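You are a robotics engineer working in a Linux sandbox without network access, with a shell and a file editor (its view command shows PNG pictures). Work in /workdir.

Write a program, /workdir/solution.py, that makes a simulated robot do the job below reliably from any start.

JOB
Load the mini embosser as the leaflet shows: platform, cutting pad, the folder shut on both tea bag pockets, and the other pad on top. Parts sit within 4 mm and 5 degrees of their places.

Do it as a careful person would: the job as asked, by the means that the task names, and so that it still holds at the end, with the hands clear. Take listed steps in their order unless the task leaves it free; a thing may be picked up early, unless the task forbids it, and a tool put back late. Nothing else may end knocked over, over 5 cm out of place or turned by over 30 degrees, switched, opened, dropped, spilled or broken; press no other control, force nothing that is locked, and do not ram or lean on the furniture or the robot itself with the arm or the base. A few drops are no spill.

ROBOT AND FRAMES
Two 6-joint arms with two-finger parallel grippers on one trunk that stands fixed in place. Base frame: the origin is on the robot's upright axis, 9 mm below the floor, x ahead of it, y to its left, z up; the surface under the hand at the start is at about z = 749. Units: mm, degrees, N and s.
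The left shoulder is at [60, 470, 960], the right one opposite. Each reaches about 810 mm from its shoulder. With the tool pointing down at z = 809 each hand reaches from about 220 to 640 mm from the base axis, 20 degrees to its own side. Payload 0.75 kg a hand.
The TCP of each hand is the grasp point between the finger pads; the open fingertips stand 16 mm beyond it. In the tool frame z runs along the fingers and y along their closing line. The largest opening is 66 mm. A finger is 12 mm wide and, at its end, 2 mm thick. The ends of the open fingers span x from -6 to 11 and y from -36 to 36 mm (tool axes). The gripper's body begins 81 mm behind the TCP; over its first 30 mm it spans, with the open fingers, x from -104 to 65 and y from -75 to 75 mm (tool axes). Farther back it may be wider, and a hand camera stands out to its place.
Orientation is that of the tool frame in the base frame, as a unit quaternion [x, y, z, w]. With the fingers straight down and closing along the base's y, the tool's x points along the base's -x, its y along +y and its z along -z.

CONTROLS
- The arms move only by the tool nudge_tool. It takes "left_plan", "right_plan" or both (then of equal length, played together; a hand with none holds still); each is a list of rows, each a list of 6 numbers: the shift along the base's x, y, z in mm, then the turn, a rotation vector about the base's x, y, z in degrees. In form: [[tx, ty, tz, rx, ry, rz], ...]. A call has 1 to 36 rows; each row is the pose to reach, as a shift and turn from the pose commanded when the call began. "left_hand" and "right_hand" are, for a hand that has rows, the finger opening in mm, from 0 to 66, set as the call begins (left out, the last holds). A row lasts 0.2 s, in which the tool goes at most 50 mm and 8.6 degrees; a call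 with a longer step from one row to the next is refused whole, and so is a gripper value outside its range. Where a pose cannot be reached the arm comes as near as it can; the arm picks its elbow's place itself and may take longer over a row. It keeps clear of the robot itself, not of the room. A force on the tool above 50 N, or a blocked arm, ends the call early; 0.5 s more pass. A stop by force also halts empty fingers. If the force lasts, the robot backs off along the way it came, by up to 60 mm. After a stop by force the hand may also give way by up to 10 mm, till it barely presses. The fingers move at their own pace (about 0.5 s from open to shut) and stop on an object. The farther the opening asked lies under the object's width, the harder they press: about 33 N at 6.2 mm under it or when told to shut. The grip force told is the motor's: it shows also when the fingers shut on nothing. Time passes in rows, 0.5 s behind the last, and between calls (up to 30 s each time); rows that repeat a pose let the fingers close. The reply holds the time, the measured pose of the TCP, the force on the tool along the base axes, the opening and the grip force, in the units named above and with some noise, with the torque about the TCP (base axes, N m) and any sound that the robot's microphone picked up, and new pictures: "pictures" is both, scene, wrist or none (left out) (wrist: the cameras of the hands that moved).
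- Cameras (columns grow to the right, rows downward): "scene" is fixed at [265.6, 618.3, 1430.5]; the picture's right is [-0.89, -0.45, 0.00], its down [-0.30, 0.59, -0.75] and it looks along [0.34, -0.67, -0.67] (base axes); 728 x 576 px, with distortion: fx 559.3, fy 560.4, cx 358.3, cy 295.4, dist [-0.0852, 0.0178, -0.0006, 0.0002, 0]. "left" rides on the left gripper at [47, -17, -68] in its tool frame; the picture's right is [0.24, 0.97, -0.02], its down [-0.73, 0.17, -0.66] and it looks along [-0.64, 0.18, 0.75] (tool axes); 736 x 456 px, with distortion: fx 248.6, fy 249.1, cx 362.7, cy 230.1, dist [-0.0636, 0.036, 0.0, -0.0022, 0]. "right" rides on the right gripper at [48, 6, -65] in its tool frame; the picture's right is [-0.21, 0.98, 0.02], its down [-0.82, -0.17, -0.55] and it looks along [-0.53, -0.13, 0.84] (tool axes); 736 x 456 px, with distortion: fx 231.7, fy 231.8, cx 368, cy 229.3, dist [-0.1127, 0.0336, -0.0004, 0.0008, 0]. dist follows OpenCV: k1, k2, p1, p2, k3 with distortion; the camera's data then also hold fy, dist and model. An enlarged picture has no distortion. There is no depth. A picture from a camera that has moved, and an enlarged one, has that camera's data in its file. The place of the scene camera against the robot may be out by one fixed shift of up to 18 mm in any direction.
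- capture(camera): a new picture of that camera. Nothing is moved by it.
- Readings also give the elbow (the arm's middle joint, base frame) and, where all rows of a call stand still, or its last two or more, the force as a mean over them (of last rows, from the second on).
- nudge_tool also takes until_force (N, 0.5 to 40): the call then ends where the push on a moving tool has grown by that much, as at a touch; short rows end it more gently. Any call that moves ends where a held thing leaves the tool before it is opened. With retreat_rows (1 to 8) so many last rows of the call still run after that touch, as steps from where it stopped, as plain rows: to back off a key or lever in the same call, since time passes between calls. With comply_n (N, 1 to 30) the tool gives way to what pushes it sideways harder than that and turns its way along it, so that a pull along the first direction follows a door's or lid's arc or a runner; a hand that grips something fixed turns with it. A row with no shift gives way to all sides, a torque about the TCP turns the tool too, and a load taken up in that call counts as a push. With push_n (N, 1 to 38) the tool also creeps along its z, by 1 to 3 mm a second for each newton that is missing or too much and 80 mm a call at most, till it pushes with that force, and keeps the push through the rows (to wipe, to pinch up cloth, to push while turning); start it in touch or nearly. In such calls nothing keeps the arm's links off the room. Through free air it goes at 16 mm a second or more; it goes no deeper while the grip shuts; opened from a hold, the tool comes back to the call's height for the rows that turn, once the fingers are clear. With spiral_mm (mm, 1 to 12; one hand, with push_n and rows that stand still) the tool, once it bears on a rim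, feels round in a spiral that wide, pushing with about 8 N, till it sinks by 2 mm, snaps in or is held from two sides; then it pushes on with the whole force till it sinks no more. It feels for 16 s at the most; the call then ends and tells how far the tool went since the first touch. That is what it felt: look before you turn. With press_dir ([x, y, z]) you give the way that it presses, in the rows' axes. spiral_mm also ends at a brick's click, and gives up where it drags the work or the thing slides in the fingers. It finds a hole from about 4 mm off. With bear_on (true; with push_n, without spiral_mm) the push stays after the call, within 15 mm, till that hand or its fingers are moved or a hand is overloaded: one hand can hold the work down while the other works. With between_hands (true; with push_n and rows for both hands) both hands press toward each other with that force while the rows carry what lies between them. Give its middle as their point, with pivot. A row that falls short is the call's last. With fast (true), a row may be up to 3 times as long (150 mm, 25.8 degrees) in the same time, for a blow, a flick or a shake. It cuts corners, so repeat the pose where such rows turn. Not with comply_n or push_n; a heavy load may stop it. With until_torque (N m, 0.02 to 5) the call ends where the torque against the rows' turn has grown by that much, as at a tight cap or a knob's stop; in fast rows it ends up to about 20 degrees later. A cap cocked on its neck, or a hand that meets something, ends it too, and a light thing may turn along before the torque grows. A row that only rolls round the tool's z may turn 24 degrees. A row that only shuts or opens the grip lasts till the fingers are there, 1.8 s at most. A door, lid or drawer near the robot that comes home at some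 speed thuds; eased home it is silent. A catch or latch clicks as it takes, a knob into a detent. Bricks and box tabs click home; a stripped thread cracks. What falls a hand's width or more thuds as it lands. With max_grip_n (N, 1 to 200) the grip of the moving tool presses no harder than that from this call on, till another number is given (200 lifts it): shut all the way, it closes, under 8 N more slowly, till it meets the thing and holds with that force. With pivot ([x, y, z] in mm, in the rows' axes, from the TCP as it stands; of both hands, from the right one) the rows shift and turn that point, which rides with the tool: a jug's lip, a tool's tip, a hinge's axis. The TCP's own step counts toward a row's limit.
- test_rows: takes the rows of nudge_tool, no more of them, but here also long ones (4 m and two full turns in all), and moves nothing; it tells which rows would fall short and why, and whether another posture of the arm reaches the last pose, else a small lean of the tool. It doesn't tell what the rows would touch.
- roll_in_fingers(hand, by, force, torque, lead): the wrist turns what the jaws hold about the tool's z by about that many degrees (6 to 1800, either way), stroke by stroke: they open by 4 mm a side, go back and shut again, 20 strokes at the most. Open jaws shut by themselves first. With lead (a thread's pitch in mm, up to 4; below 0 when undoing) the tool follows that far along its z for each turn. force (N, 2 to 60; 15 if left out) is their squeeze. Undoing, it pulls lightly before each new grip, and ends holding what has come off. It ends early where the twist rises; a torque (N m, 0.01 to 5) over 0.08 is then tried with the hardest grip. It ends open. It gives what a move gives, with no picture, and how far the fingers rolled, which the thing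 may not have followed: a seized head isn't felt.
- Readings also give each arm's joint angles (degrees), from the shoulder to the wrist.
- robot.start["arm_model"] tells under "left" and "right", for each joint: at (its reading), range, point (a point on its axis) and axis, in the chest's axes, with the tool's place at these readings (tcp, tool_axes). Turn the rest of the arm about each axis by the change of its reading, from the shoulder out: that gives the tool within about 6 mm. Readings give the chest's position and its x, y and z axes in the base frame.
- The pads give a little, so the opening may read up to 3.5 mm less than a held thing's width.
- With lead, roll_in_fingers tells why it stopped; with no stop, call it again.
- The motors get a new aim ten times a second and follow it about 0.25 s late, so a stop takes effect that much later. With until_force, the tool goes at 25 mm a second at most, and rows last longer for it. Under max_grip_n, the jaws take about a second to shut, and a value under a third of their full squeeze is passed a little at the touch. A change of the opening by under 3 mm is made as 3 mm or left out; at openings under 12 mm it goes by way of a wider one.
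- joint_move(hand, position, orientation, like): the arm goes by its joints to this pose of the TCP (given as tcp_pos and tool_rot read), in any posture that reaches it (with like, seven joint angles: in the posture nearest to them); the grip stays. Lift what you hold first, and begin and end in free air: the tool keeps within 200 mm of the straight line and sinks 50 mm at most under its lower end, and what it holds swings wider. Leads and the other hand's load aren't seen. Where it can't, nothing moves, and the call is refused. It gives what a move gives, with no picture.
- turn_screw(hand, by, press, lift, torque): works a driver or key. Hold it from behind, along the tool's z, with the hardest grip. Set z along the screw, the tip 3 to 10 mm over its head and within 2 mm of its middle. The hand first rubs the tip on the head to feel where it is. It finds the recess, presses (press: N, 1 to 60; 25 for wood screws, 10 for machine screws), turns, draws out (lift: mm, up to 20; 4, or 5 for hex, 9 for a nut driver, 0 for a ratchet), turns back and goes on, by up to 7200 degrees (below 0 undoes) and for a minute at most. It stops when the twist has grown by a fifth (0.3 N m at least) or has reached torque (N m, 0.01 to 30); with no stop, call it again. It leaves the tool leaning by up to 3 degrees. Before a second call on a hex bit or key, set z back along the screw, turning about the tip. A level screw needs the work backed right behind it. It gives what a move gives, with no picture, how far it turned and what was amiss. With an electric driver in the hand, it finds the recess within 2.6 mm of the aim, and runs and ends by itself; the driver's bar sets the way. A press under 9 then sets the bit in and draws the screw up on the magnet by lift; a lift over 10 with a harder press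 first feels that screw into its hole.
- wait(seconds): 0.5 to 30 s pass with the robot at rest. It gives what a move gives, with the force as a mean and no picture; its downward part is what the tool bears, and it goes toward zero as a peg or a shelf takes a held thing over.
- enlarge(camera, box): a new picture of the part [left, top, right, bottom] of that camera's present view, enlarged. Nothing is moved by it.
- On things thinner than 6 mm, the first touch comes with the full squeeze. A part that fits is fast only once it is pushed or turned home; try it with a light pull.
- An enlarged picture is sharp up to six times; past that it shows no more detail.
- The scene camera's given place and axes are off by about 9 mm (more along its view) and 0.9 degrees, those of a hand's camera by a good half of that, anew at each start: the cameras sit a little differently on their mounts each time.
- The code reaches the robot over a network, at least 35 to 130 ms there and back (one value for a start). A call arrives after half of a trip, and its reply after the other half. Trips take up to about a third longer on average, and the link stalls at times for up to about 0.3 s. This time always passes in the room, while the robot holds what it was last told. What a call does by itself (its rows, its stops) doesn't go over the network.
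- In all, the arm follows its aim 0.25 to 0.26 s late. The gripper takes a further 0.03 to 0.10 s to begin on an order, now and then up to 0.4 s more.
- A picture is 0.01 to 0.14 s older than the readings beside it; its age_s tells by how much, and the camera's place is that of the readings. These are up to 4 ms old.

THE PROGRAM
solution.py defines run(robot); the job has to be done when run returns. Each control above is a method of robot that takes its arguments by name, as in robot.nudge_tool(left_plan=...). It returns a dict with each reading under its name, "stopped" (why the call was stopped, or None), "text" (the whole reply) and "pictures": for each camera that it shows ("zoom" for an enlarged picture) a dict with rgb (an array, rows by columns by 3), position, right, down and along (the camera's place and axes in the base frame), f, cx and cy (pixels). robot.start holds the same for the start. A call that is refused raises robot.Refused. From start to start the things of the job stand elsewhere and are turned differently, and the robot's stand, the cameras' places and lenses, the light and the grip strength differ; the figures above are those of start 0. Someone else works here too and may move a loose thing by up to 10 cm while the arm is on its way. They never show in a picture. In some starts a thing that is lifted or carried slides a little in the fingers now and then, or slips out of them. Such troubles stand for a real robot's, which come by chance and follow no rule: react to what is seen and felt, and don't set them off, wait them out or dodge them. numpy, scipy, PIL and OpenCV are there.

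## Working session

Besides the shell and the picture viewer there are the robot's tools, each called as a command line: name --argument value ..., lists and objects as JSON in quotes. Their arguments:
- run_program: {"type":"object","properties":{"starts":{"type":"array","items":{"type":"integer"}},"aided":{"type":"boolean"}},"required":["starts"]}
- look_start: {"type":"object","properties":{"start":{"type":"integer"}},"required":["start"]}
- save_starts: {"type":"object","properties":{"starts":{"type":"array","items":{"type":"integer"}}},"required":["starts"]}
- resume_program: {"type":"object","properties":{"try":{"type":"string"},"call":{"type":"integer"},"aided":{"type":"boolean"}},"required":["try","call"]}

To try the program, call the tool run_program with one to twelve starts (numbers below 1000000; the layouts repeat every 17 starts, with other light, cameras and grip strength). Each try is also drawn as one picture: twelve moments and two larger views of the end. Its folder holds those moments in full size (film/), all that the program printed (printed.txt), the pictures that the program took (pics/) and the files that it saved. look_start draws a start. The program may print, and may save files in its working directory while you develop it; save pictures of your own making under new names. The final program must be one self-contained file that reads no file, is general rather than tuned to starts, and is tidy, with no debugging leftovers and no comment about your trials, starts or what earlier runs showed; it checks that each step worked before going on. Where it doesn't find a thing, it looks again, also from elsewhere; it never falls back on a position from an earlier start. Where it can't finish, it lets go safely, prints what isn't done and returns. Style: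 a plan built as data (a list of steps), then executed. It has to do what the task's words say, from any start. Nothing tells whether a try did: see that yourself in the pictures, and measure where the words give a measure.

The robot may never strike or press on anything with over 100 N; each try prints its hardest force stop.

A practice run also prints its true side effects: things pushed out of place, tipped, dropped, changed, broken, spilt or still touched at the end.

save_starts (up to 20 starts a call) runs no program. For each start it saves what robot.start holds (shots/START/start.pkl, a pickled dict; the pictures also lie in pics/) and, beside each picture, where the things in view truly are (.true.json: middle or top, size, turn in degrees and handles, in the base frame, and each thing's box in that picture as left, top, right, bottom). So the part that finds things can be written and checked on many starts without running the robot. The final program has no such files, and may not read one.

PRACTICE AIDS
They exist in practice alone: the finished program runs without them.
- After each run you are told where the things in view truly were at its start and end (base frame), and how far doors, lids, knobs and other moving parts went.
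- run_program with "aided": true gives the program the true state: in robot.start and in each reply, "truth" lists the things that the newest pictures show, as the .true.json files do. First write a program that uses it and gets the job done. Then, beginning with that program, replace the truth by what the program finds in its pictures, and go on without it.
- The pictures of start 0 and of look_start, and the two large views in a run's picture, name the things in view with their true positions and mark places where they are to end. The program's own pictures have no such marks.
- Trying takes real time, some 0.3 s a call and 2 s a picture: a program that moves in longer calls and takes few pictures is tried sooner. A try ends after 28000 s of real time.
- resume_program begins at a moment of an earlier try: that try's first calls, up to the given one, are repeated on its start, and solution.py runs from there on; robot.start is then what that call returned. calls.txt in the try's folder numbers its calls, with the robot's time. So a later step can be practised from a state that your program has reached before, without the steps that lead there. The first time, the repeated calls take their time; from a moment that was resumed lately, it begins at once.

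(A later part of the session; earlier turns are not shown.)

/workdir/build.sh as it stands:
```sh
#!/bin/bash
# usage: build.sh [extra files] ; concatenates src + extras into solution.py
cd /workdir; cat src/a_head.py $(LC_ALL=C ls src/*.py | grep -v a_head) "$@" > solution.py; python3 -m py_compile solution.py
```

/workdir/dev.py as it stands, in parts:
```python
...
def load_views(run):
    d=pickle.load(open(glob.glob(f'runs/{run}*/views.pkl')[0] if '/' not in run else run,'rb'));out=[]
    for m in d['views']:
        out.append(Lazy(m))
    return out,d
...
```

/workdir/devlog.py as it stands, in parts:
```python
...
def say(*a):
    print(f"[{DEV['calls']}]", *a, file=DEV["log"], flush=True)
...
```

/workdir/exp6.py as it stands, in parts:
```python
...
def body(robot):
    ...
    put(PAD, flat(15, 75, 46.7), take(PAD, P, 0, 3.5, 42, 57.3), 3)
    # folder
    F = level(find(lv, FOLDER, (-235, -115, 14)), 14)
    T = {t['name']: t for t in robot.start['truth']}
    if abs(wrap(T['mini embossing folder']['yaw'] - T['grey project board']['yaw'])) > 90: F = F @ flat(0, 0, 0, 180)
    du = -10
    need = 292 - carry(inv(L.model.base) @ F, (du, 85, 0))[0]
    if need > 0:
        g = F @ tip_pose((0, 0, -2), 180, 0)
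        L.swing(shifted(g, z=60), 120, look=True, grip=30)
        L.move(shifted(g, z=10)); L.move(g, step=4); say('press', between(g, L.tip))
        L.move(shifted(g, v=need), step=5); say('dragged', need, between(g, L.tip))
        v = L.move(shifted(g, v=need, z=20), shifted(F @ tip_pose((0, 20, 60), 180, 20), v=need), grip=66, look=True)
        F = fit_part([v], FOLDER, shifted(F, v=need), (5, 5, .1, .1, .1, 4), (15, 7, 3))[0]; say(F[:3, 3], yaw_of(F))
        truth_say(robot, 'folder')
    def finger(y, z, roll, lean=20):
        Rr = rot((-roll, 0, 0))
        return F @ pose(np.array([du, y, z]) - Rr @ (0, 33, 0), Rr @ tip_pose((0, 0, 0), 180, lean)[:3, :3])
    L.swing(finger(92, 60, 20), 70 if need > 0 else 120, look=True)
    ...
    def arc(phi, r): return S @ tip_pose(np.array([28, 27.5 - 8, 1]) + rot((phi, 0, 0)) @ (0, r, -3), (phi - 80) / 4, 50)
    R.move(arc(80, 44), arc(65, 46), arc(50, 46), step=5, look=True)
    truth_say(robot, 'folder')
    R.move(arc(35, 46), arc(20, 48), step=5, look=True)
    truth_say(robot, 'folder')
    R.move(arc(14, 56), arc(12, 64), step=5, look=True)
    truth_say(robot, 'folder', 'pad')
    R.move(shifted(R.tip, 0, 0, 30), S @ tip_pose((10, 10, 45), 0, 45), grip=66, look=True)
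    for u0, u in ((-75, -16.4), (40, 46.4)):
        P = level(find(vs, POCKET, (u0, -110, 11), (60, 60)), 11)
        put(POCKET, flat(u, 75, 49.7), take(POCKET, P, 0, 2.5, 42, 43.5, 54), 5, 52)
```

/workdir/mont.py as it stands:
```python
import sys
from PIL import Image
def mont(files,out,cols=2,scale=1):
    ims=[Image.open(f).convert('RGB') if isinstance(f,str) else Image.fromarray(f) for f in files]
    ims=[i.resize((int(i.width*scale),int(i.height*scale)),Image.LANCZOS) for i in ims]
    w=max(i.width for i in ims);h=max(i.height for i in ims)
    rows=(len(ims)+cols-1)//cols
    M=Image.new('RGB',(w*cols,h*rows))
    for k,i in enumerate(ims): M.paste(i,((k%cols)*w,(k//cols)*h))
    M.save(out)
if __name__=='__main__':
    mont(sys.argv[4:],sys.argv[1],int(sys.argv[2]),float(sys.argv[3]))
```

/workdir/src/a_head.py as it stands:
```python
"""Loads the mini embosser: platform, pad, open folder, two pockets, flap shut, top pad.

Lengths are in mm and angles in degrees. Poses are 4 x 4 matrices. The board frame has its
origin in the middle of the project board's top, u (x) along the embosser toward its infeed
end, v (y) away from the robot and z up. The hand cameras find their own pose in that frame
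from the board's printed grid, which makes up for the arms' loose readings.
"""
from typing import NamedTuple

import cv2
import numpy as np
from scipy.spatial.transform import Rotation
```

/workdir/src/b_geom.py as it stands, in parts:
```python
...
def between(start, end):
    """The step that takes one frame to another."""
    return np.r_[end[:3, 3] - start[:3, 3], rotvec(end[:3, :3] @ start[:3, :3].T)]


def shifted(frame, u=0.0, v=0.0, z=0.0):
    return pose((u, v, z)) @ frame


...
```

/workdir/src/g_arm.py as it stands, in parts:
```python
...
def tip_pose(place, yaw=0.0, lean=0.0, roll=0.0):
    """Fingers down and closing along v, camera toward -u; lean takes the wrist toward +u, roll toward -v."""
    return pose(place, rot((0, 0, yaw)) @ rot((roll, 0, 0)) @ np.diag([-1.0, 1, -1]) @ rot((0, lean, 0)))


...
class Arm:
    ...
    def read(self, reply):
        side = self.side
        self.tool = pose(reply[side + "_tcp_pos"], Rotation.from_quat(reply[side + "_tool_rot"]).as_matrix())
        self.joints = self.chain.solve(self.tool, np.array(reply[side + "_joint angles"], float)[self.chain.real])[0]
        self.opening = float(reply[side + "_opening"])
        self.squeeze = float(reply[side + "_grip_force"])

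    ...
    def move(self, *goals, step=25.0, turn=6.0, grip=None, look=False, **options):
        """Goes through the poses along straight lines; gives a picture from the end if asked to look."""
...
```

View /workdir/my/a.png

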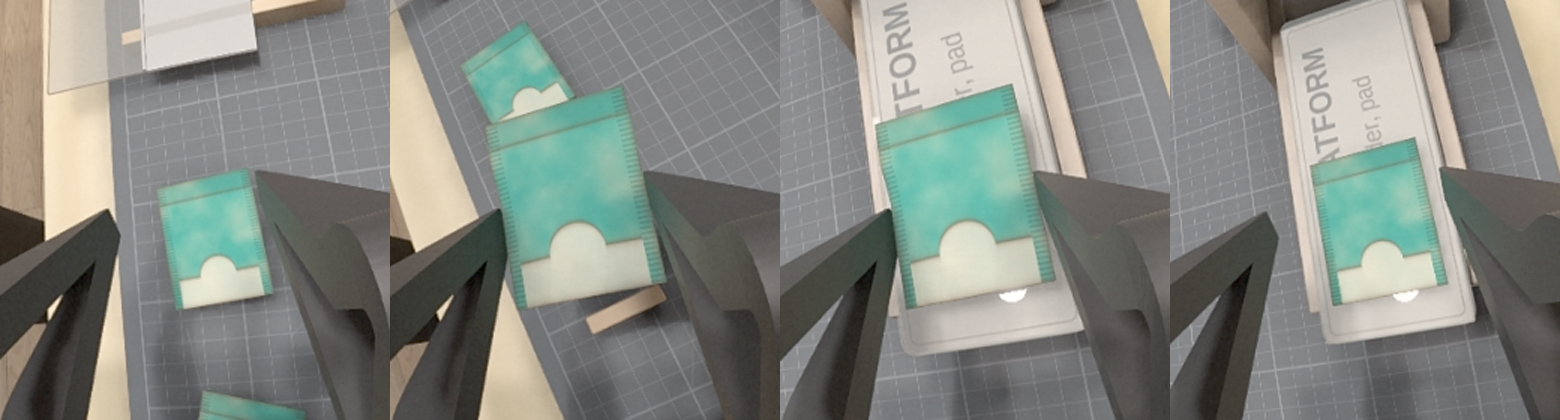

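```bash
cd /workdir && python3 - <<'EOF'
s=open('exp6.py').read()
s=s.replace("g = F @ tip_pose((0, 0, -2), 180, 0)","g = F @ tip_pose((0, 0, -6), 180, 0)").replace("L.move(shifted(g, z=10)); L.move(g","L.move(shifted(g, z=14)); L.move(g")
s=s[:s.index("    for u0, u in")]+'''    for start, rows in ((52, 1), (52, 3), (48, 1), (66, 1)):
        o = []; j = []
        for i in range(14):
            R.read(robot.nudge_tool(right_plan=[[0] * 6] * 2, right_hand=start)); a = R.tip
            R.read(robot.nudge_tool(right_plan=[[0] * 6] * rows, right_hand=43.2)); b = R.opening; j.append(between(a, R.tip)[:3])
            R.read(robot.wait(seconds=1)); o.append((b, R.opening) if b != R.opening else b)
        say(start, rows, o, np.std(j, 0))
'''
open('exp6.py','w').write(s)
EOF
./build.sh devlog.py expcommon.py exp6.py
```

```text
(no output)
```

run_program --starts '[3]' --aided true

```text
start 3: the program ran to its end; ended at 84 s after 26 calls; force stops 0; side effects: none; picture: runs/015_start3/film.png
truly, at the start (base frame, mm): mini platform middle [568.0, -313.0, 755.0], turned 99.0 degrees; mini cutting pad middle [479.0, -321.0, 760.0], turned -88.0 degrees; mini embossing folder middle [339.0, 125.0, 761.0], turned 92.0 degrees; small tea bag pocket middle [349.0, -33.0, 759.0], turned -82.0 degrees; small tea bag pocket middle [356.0, -147.0, 759.0], turned -90.0 degrees; mini cutting pad middle [376.0, -327.0, 760.0], turned -86.0 degrees; mini folder flap middle [282.0, 123.0, 761.0], turned to 180.0 degrees (shut 0.0, open 180.0); mini crank middle [512.0, -6.0, 814.0], turned to -0.0 degrees (shut 0.0, open 360.0); grey project board middle [463.0, -101.0, 748.0], turned -87.0 degrees; mini embosser middle [535.0, -34.0, 797.0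], turned -87.0 degrees; mini roller middle [533.0, -12.0, 767.0], turned to -0.0 degrees (shut 0.0, open 360.0)
truly, at the end (base frame, mm): mini platform middle [555.0, -251.0, 755.0], turned 91.0 degrees; mini cutting pad middle [479.0, -321.0, 760.0], turned -88.0 degrees; mini embossing folder middle [339.0, 125.0, 761.0], turned 92.0 degrees; small tea bag pocket middle [349.0, -33.0, 759.0], turned -82.0 degrees; small tea bag pocket middle [356.0, -147.0, 759.0], turned -90.0 degrees; mini cutting pad middle [376.0, -327.0, 760.0], turned -86.0 degrees; grey project board middle [463.0, -101.0, 748.0], turned -87.0 degrees; mini embosser middle [535.0, -34.0, 797.0], turned -87.0 degrees; mini roller middle [533.0, -12.0, 767.0], turned to -0.0 degrees (shut 0.0, open 360.0); mini crank middle [512.0, -6.0, 814.0], turned to -0.0 degrees (shut 0.0, open 360.0); mini folder flap middle [282.0, 123.0, 761.0], turned to 180.0 degrees (shut 0.0, open 180.0); leaflet middle [771.0, 13.0, 869.0], turned -101.0 degrees
truly, parts that move: mini folder flap turns from 0 (shut) to 180 (open) degrees: 180 at the start, 180 to 180 on the way, 180 at the end; mini crank turns from 0 (shut) to 360 (open) degrees: -0 at the start, -0 to -0 on the way, -0 at the end; mini roller turns from 0 (shut) to 360 (open) degrees: -0 at the start, -0 to -0 on the way, -0 at the end
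  ~~~~~~~~~~~^^^^^^^^^^^^^^^^^^^^^^^^^^^^^
  File "solution.py", line 704, in follow
    reply = self.send(commands, grip, look, **options)
  File "solution.py", line 732, in send
    raise Trouble(f"the {side} arm was stopped: {reply['stopped']}")
<run_path>.Trouble: the right arm was stopped: stopped in row 6 (right hand): the held thing left the tool; the commanded pose is now the measured one
```

```bash
cd /workdir && tail -n +25 runs/015_start3/dev.txt | grep -v "22.\. -99"
```

```text
    ~~~^^^^^^^^^^^^^^^^^^^^^^^^^^^^^^^^^^^^^^^^^^^^^^^^^^^^^^^^^^^^^^^^^^^
  File "solution.py", line 1012, in put
    R.move(shifted(g, 10, 0, 26), look=True)
    ~~~~~~^^^^^^^^^^^^^^^^^^^^^^^^^^^^^^^^^^
  File "solution.py", line 671, in move
    return self.follow(path, grip, look, **options)
           ~~~~~~~~~~~^^^^^^^^^^^^^^^^^^^^^^^^^^^^^
  File "solution.py", line 704, in follow
    reply = self.send(commands, grip, look, **options)
  File "solution.py", line 732, in send
    raise Trouble(f"the {side} arm was stopped: {reply['stopped']}")
<run_path>.Trouble: the right arm was stopped: stopped in row 6 (right hand): the held thing left the tool; the commanded pose is now the measured one

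[26] cpu 3.249946393
```

```bash
cd /workdir && sed -n 17,19p runs/015_start3/dev.txt; python3 - <<'EOF'
exec(open('dev.py').read())
a,d=load_views('015_start3')
for c,n,r in d['replies']:
    if (21<=c) and 'left_tcp_pos' in r:
        print(c,r['t'],r['right_tcp_pos'],r['right_opening'],r['right_grip_force'],[(t['centre'],t.get('tilt')) for t in r['truth'] if 'plat' in t['name']])
print(r['text'][-500:], [k for k in r])
EOF
```

```text
[24] platform [218.25  92.86  13.5 ] open 57.3 32.4 tip [-0.93 -1.93 -0.4  -0.52 -0.22  0.05] jump [-0.02 -0.8   0.   -0.12 -0.08 -0.12]
[26] !! stopped in row 6 (right hand): the held thing left the tool; the commanded pose is now the measured one []
[26] Traceback (most recent call last):
21 75.9 [580.0, -344.0, 776.0] 65.9 0.1 [([568.0, -313.0, 755.0], 0)]
22 77.1 [577.8, -344.3, 773.2] 65.9 0.0 [([568.0, -313.0, 755.0], 0)]
23 78.1 [576.7, -343.0, 774.6] 65.9 0.1 [([568.0, -313.0, 755.0], 0)]
24 79.6 [575.9, -343.0, 774.6] 57.3 32.4 [([567.0, -313.0, 755.0], 0)]
25 81.4 [577.6, -345.5, 833.3] 57.3 32.4 [([569.0, -316.0, 814.0], 1)]
26 83.8 [556.8, -224.4, 834.7] 50.4 0.0 [([555.0, -251.0, 755.0], 0)]
02, 0.703, 0.269, -0.268]
right_force: [-1.8, 0.3, 0.9]
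right_torque: [-0.16, -0.19, -0.17]
right_opening: 50.4
right_grip_force: 0.0
right_joint angles: [11.8, 46.1, 0.0, 73.5, 50.5, 64.4, 68.2]
right_elbow: [311.8, -417.0, 1125.1]
right joints allow a turn about the tool's z of: [100.0, -240.0]
chest position: [0.0, -0.0, 959.9]
chest axes: [[1.0, 0.0, 0.0], [0.0, 1.0, 0.0], [0.0, 0.0, 1.0]]
stopped in row 6 (right hand): the held thing left the tool; the commanded pose is now the measured one ['stopped', 'text', 't', 'left_tcp_pos', 'left_tool_rot', 'left_force', 'left_torque', 'left_opening', 'left_grip_force', 'left_joint angles', 'left_elbow', 'right_tcp_pos', 'right_tool_rot', 'right_force', 'right_torque', 'right_opening', 'right_grip_force', 'right_joint angles', 'right_elbow', "right joints allow a turn about the tool's z of", 'chest position', 'chest axes', 'stopped in row 6 (right hand)', 'truth']
```

run_program --starts '[3]' --aided true

```text
start 3: the program ran to its end; ended at 410 s after 278 calls; force stops 0; side effects: none; picture: runs/016_start3/film.png
truly, at the start (base frame, mm): mini platform middle [568.0, -313.0, 755.0], turned 99.0 degrees; mini cutting pad middle [479.0, -321.0, 760.0], turned -88.0 degrees; mini embossing folder middle [339.0, 125.0, 761.0], turned 92.0 degrees; small tea bag pocket middle [349.0, -33.0, 759.0], turned -82.0 degrees; small tea bag pocket middle [356.0, -147.0, 759.0], turned -90.0 degrees; mini cutting pad middle [376.0, -327.0, 760.0], turned -86.0 degrees; mini folder flap middle [282.0, 123.0, 761.0], turned to 180.0 degrees (shut 0.0, open 180.0); mini crank middle [512.0, -6.0, 814.0], turned to -0.0 degrees (shut 0.0, open 360.0); grey project board middle [463.0, -101.0, 748.0], turned -87.0 degrees; mini embosser middle [535.0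, -34.0, 797.0], turned -87.0 degrees; mini roller middle [533.0, -12.0, 767.0], turned to -0.0 degrees (shut 0.0, open 360.0)
truly, at the end (base frame, mm): mini platform middle [538.0, -111.0, 785.0], turned 93.0 degrees; mini cutting pad middle [539.0, -109.0, 793.0], turned -87.0 degrees; mini embossing folder middle [367.0, 121.0, 761.0], turned 94.0 degrees; small tea bag pocket middle [350.0, -19.0, 759.0], turned -91.0 degrees; small tea bag pocket middle [358.0, -131.0, 759.0], turned -101.0 degrees; mini embosser middle [535.0, -35.0, 797.0], turned -87.0 degrees; mini crank middle [512.0, -7.0, 814.0], turned to -0.1 degrees (shut 0.0, open 360.0); grey project board middle [463.0, -101.0, 748.0], turned -87.0 degrees; mini roller middle [534.0, -12.0, 767.0], turned to -0.1 degrees (shut 0.0, open 360.0); mini folder flap middle [310.0, 117.0, 761.0], turned to 180.0 degrees (shut 0.0, open 180.0); leaflet middle [771.0, 13.0, 869.0], turned -101.0 degrees
truly, parts that move: mini folder flap turns from 0 (shut) to 180 (open) degrees: 180 at the start, 180 to 180 on the way, 180 at the end; mini crank turns from 0 (shut) to 360 (open) degrees: -0 at the start, -0.1 to -0 on the way, -0.1 at the end; mini roller turns from 0 (shut) to 360 (open) degrees: -0 at the start, -0.1 to -0 on the way, -0.1 at the end
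```

```bash
cd /workdir; tail -n +25 runs/016_start3/dev.txt | grep -v "22.\. -99"
```

```text
[52] press [-0.58 -0.34  5.04  0.03  0.18 -0.13]
[53] dragged 41.595891247658784 [ 6.45 39.31  5.02  0.08 -0.93  0.16]
[54] [-227.99  -72.17   14.01] 179.97846692814258
[55]    T mini embossing folder [-228.  -87.   13.] -180.0 0 
[55]    T mini folder flap [-228. -143.   13.]   180.0
[72]    T mini embossing folder [-227.  -84.   13.] -179.0 0 
[72]    T mini folder flap [-226. -141.   13.]   180.0
[74] 0.0 26.6
[75]    T mini embossing folder [-227.  -84.   13.] -179.0 0 
[75]    T mini folder flap [-226. -141.   13.]   180.0
[77]    T mini embossing folder [-227.  -84.   13.] -179.0 0 
[77]    T mini folder flap [-226. -141.   13.]   180.0
[81]    T mini embossing folder [-227.  -84.   13.] -179.0 0 
[81]    T mini folder flap [-226. -141.   13.]   180.0
[88] handover [-0.06  0.73  0.25  0.28  0.3   0.1 ]
[90] 0.0 26.0 [ 0.52  0.25 -1.52 -0.03 -0.17 -0.04]
[93]    T mini embossing folder [-227.  -84.   13.] -179.0 0 
[93]    T mini folder flap [-226. -141.   13.]   180.0
[95]    T mini cutting pad [12. 75. 45.] 0.0 0 
[95]    T mini embossing folder [-227.  -84.   13.] -179.0 0 
[95]    T mini folder flap [-226. -141.   13.]   180.0
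[97]    T mini cutting pad [12. 75. 45.] 0.0 0 
[97]    T mini embossing folder [-227.  -84.   13.] -179.0 0 
[97]    T mini folder flap [-226. -141.   13.]   180.0
[101]    T mini cutting pad [12. 75. 45.] 0.0 0 
[101]    T mini embossing folder [-227.  -84.   13.] -179.0 0 
[101]    T mini folder flap [-226. -141.   13.]   180.0
[101] checkpoint laid
[103]    T mini embossing folder [-227.  -84.   13.] -179.0 0 
[103]    T mini folder flap [-226. -141.   13.]   180.0
[105]    T mini embossing folder [-227.  -84.   13.] -179.0 0 
[105]    T mini folder flap [-226. -141.   13.]   180.0
[107]    T mini embossing folder [-227.  -84.   13.] -179.0 0 
[107]    T mini folder flap [-226. -141.   13.]   180.0
[109]    T mini cutting pad [12. 75. 45.] 0.0 0 
[109]    T mini embossing folder [-227.  -84.   13.] -179.0 0 
[109]    T mini folder flap [-226. -141.   13.]   180.0
[152] 52 1 [42.8, 42.8, 42.8, 42.8, 42.8, 42.8, 42.8, 42.8, 42.8, 42.8, 42.8, 42.8, 42.8, 42.8] [0.11 0.28 0.03]
[194] 52 3 [42.8, 42.8, 42.8, 42.8, 42.8, 42.8, 42.8, 42.8, 42.8, 42.8, 42.8, 42.8, 42.8, 42.8] [0.   0.   0.03]
[236] 48 1 [42.8, 42.8, 42.8, 42.8, 42.8, 42.8, 42.8, 42.8, 42.8, 42.8, 42.8, 42.8, 42.8, 42.8] [0. 0. 0.]
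[278] 66 1 [42.8, 42.8, 42.8, 42.8, 42.8, 42.8, 42.8, 42.8, 42.8, 42.8, 42.8, 42.8, 42.8, 42.8] [0.   0.   0.03]
[278] cpu 8.48441979
```

```bash
cd /workdir && ls && cat build.sh && wc -l src/*.py *.py
```

```text
__pycache__
base0.py
build.sh
dev.py
devlog.py
exp1.py
exp2.py
exp3.py
exp4.py
exp5.py
exp6.py
expcommon.py
mont.py
my
pics
runs
shots
solution.py
src
start0
t.py
#!/bin/bash
# usage: build.sh [extra files] ; concatenates src + extras into solution.py
cd /workdir; cat src/a_head.py $(LC_ALL=C ls src/*.py | grep -v a_head) "$@" > solution.py; python3 -m py_compile solution.py
    21 src/a2_const.py
    13 src/a_head.py
    66 src/b_geom.py
    74 src/c_view.py
    67 src/d2_edges.py
   196 src/d_grid.py
    54 src/e_kin.py
    96 src/f_calib.py
   219 src/g_arm.py
    93 src/h_parts.py
    29 base0.py
    35 dev.py
    55 devlog.py
    39 exp1.py
    35 exp2.py
    32 exp3.py
    39 exp4.py
    36 exp5.py
    96 exp6.py
    38 expcommon.py
    12 mont.py
  1088 solution.py
    15 t.py
  2448 total
```

```bash
cd /workdir && cat src/a_head.py src/a2_const.py src/b_geom.py src/c_view.py src/d2_edges.py
```

```text
"""Loads the mini embosser: platform, pad, open folder, two pockets, flap shut, top pad.

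Lengths are in mm and angles in degrees. Poses are 4 x 4 matrices. The board frame has its
origin in the middle of the project board's top, u (x) along the embosser toward its infeed
end, v (y) away from the robot and z up. The hand cameras find their own pose in that frame
from the board's printed grid, which makes up for the arms' loose readings.
"""
from typing import NamedTuple

import cv2
import numpy as np
from scipy.spatial.transform import Rotation

# The board and the embosser that is fixed on it, in the board frame.
BOARD_HALF = (330.0, 160.0)
GRID_HALF = (320.0, 150.0)
GRID_CELL = 10.0
BED_ENDS = (-200.0, 75.0)
BED_V = 75.0
RAIL_INNER, RAIL_OUTER, RAIL_TOP = 30.4, 38.0, 33.5

# The hands: the middle of the fingertips' ends in the tool frame, and the joints' dead bands.
TIP = (2.5, 0.0, 16.0)
WIDE_OPEN = 66.0
DEAD_BAND = (.16, 1.05, .36, .15, .16, .05)
JOINT_JITTER = (.1, .1, .16, .18, .15, .18)
# A finger's outline as its camera sees it, in the tip frame with y counted from the jaw's face:
# start, end and the way out, for its end, its inner edge and two stretches of its outer edge.
FINGER_OUTLINE = (((4.2, 1.2, 2.7), (-3.9, -.3, -2.2), (0, -1, 1)),
                  ((-3.4, -.2, .3), (-17.6, 4.0, -36.7), (0, -1, 0)),
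                  ((4.1, 3.8, .3), (7.3, 16.0, -21.3), (1, 0, 0)),
                  ((8.1, 19.1, -26.7), (20.0, 30.0, -46.0), (1, 0, 0)))
# The middle of the space that the hands work in, in the base frame; the search for the board starts there.
WORKSPACE = (440.0, -60.0, 755.0)

# ---------------------------------------------------------------- geometry

def rot(vector):
    """Rotation matrix of a rotation vector in degrees."""
    return cv2.Rodrigues(np.radians(np.asarray(vector, float)))[0]


def rotvec(matrix):
    return np.degrees(Rotation.from_matrix(matrix[:3, :3]).as_rotvec())


def pose(place=(0, 0, 0), axes=None):
    out = np.eye(4)
    out[:3, 3] = place
    if axes is not None:
        out[:3, :3] = axes
    return out


def flat(u, v, z, yaw=0.0):
    return pose((u, v, z), rot((0, 0, yaw)))


def inv(frame):
    return pose(-frame[:3, :3].T @ frame[:3, 3], frame[:3, :3].T)


def carry(frame, points):
    return np.asarray(points, float) @ frame[:3, :3].T + frame[:3, 3]


def moved(frame, step):
    """The frame shifted by step[:3] and turned about its own origin by step[3:]."""
    return pose(frame[:3, 3] + step[:3], rot(step[3:]) @ frame[:3, :3])


def between(start, end):
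    """The step that takes one frame to another."""
    return np.r_[end[:3, 3] - start[:3, 3], rotvec(end[:3, :3] @ start[:3, :3].T)]


def shifted(frame, u=0.0, v=0.0, z=0.0):
    return pose((u, v, z)) @ frame


def yaw_of(frame):
    return float(np.degrees(np.arctan2(frame[1, 0], frame[0, 0])))


def tilt_of(frame):
    return float(np.degrees(np.arccos(np.clip(frame[2, 2], -1, 1))))


def wrap(value, period=360.0):
    return (value + period / 2) % period - period / 2


def norm(vector):
    return np.linalg.norm(vector, axis=-1)


def unit(vector):
    vector = np.asarray(vector, float)
    return vector / np.maximum(norm(vector), 1e-9)[..., None]


# ---------------------------------------------------------------- pictures

class View:
    """One picture with its lens; `frame` is the camera's pose in the frame of the work."""

    def __init__(self, picture):
        self.rgb = np.asarray(picture["rgb"])[..., :3].astype(np.float32)
        self.rows, self.cols = self.rgb.shape[:2]
        self.focal = np.array([picture["f"], picture.get("fy") or picture["f"]], float)
        self.centre = np.array([picture["cx"], picture["cy"]], float)
        dist = picture.get("dist")
        self.dist = np.zeros(5) if dist is None else np.array(dist, float)
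        axes = np.array([picture["right"], picture["down"], picture["along"]], float).T
        self.told = pose(picture["position"], Rotation.from_matrix(axes).as_matrix())
        self.frame = self.told
        self.clear = np.ones((self.rows, self.cols), bool)
        self.log = np.log(self.rgb + 12)
        corners = np.array([[0, 0], [self.cols, 0], [0, self.rows], [self.cols, self.rows]])
        self.widest = (self.rays(corners)[:, :2] ** 2).sum(1).max() * 1.2

    def distort(self, x, y):
        k1, k2, p1, p2, k3 = self.dist
        r2 = x * x + y * y
        gain = 1 + r2 * (k1 + r2 * (k2 + r2 * k3))
        return (x * gain + 2 * p1 * x * y + p2 * (r2 + 2 * x * x),
                y * gain + p1 * (r2 + 2 * y * y) + 2 * p2 * x * y)

    def rays(self, pixels):
        """Directions of pixels in the camera's frame, with z = 1."""
        k1, k2, _, _, k3 = self.dist
        goal = (np.asarray(pixels, float) - self.centre) / self.focal
        radii = np.linspace(0, 3, 600)
        seen = np.maximum.accumulate(radii * (1 + k1 * radii ** 2 + k2 * radii ** 4 + k3 * radii ** 6))
        aim = goal
        for _ in range(3):
            plain = unit(aim) * np.interp(norm(aim), seen, radii)[:, None]
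            aim = aim + goal - np.stack(self.distort(*plain.T), 1)
        return np.c_[plain, np.ones(len(plain))]

    def pixels(self, points, frame=None):
        """Where points of the work's frame show; far outside the picture if they do not."""
        local = carry(inv(self.frame if frame is None else frame), points)
        depth = np.maximum(local[..., 2], 1e-3)
        x, y = local[..., 0] / depth, local[..., 1] / depth
        out = np.stack(self.distort(x, y), -1) * self.focal + self.centre
        out[x * x + y * y > self.widest] = -1e4
        return out

    def shows(self, pixels, margin=2):
        col, row = pixels[..., 0], pixels[..., 1]
        inside = (col > margin) & (col < self.cols - 1 - margin) & (row > margin) & (row < self.rows - 1 - margin)
        return inside & self.clear[np.where(inside, row + .5, 0).astype(int), np.where(inside, col + .5, 0).astype(int)]

    def sample(self, image, pixels):
        return cv2.remap(image, pixels.astype(np.float32), None, cv2.INTER_LINEAR, borderMode=cv2.BORDER_REPLICATE)

    def on_plane(self, pixels, z=0.0):
        rays = self.rays(pixels) @ self.frame[:3, :3].T
        return self.frame[:3, 3] + rays * ((z - self.frame[2, 3]) / np.minimum(rays[:, 2], -1e-3))[:, None]

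    def from_above(self, plane, half_u, half_v, cell):
        """The picture laid out on a plane round its origin (rows along y), and where it is valid."""
        u, v = np.meshgrid(np.arange(-half_u, half_u + .01, cell), np.arange(-half_v, half_v + .01, cell))
        pixels = self.pixels(carry(plane, np.dstack([u, v, np.zeros_like(u)])))
        return self.sample(self.rgb, pixels), self.shows(pixels)


    def ground(self):
        """The log colour of the bare board."""
        colours, valid = self.from_above(np.eye(4), *GRID_HALF, 3.7)
        colours = np.log(colours[valid] + 12) if valid.any() else self.log[self.clear]
        order = np.argsort(colours.mean(1))
        return np.median(colours[order[len(order) // 4:len(order) // 2 + 1]], 0)

# ---------------------------------------------------------------- edges of known shapes

def stroke(start, end, outward, spacing=4.0, trim=2.0):
    """Probes along a straight edge: each is a point, a point 1 mm on, and a point 1 mm outside."""
    start, end = np.asarray(start, float), np.asarray(end, float)
    length, way = norm(end - start), unit(end - start)
    points = start + np.linspace(trim, length - trim, max(2, int(length / spacing)))[:, None] * way
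    return np.stack([points, points + way, points + np.asarray(outward, float)], 1)


def edge_profiles(view, probes, reach):
    """Colour slopes across the probes, outward; also their pixels, normals and which are in sight."""
    at, on, out = np.moveaxis(view.pixels(probes), 1, 0)
    way = unit(on - at)
    normal = way[:, ::-1] * (-1, 1)
    normal *= np.where(((out - at) * normal).sum(1) < 0, -1, 1)[:, None]
    line = at[:, None] + np.arange(-reach - 1, reach + 1.01, .5)[:, None] * normal[:, None]
    seen = view.shows(line).all(1)
    colour = np.mean([view.sample(view.log, line + slide * way[:, None]) for slide in (-3, -1.5, 0, 1.5, 3)], 0)
    return colour[:, 4:] - colour[:, :-4], at, normal, seen


def find_edges(view, probes, reach, sense=0, floor=.03):
    """The edge within `reach` pixels of each probe: its pixel, its normal, whether found, whether in sight.

    A sense of 1 asks for a brighter inside, -1 for a darker one, 0 for any change of colour.
    """
    slopes, at, normal, seen = edge_profiles(view, probes, reach)
    power = -sense * slopes.mean(2) if sense else norm(slopes) / np.sqrt(3)
    steps = np.linspace(-reach, reach, power.shape[1])
    crest = np.zeros_like(power, bool)
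    crest[:, 1:-1] = (power[:, 1:-1] >= power[:, 2:]) & (power[:, 1:-1] > power[:, :-2]) & (power[:, 1:-1] > floor)
    best = (crest * np.sqrt(np.abs(power)) * np.exp(-(steps / reach) ** 2)).argmax(1).clip(1, len(steps) - 2)
    before, peak, after = (power[np.arange(len(best)), best + i] for i in (-1, 0, 1))
    offset = steps[best] + .25 * np.clip((after - before) / np.maximum(2 * peak - before - after, 1e-6), -1, 1)
    return at + offset[:, None] * normal, normal, seen & crest.any(1), seen


def fit_edges(views, shape, start, doubt, reaches=(6, 4, 3), sense=0, floor=.03):
    """Fits the numbers of shape(numbers, view) -> probes to the edges in the views.

    Gives the numbers, their standard errors and, for each probe, how often it was met and was in sight.
    """
    start, doubt = np.asarray(start, float), np.asarray(doubt, float)
    numbers, nudges = start.copy(), np.eye(len(start)) * .01
    for reach in reaches:
        slopes, misses, found, seen = [], [], [], []
        for view in views:
            probes = shape(numbers, view)
            pixels, normal, hit, visible = find_edges(view, probes, reach, sense, floor)
            here = view.pixels(probes[:, 0])
            slopes.append(np.array([((view.pixels(shape(numbers + nudge, view)[:, 0]) - here) * normal).sum(1) / .01
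                                    for nudge in nudges]).T * hit[:, None])
            misses.append(((pixels - here) * normal).sum(1))
            found.append(hit)
            seen.append(visible)
        slope, miss, hit = np.vstack(slopes), np.concatenate(misses), np.concatenate(found)
        step = np.zeros(len(start))
        for width in np.geomspace(reach, .8, 8):
            weight = hit / (1 + ((miss - slope @ step) / width) ** 2) ** 2
            information = slope.T @ (slope * weight[:, None]) + np.diag(doubt ** -2.0)
            step = np.linalg.solve(information, slope.T @ (weight * miss) - (numbers - start) / doubt ** 2)
        numbers = numbers + step
    met = (hit & (np.abs(miss - slope @ step) < 1.3)).reshape(len(views), -1)
    return numbers, np.sqrt(np.diag(np.linalg.inv(information))), met.sum(0), np.sum(seen, 0)
```

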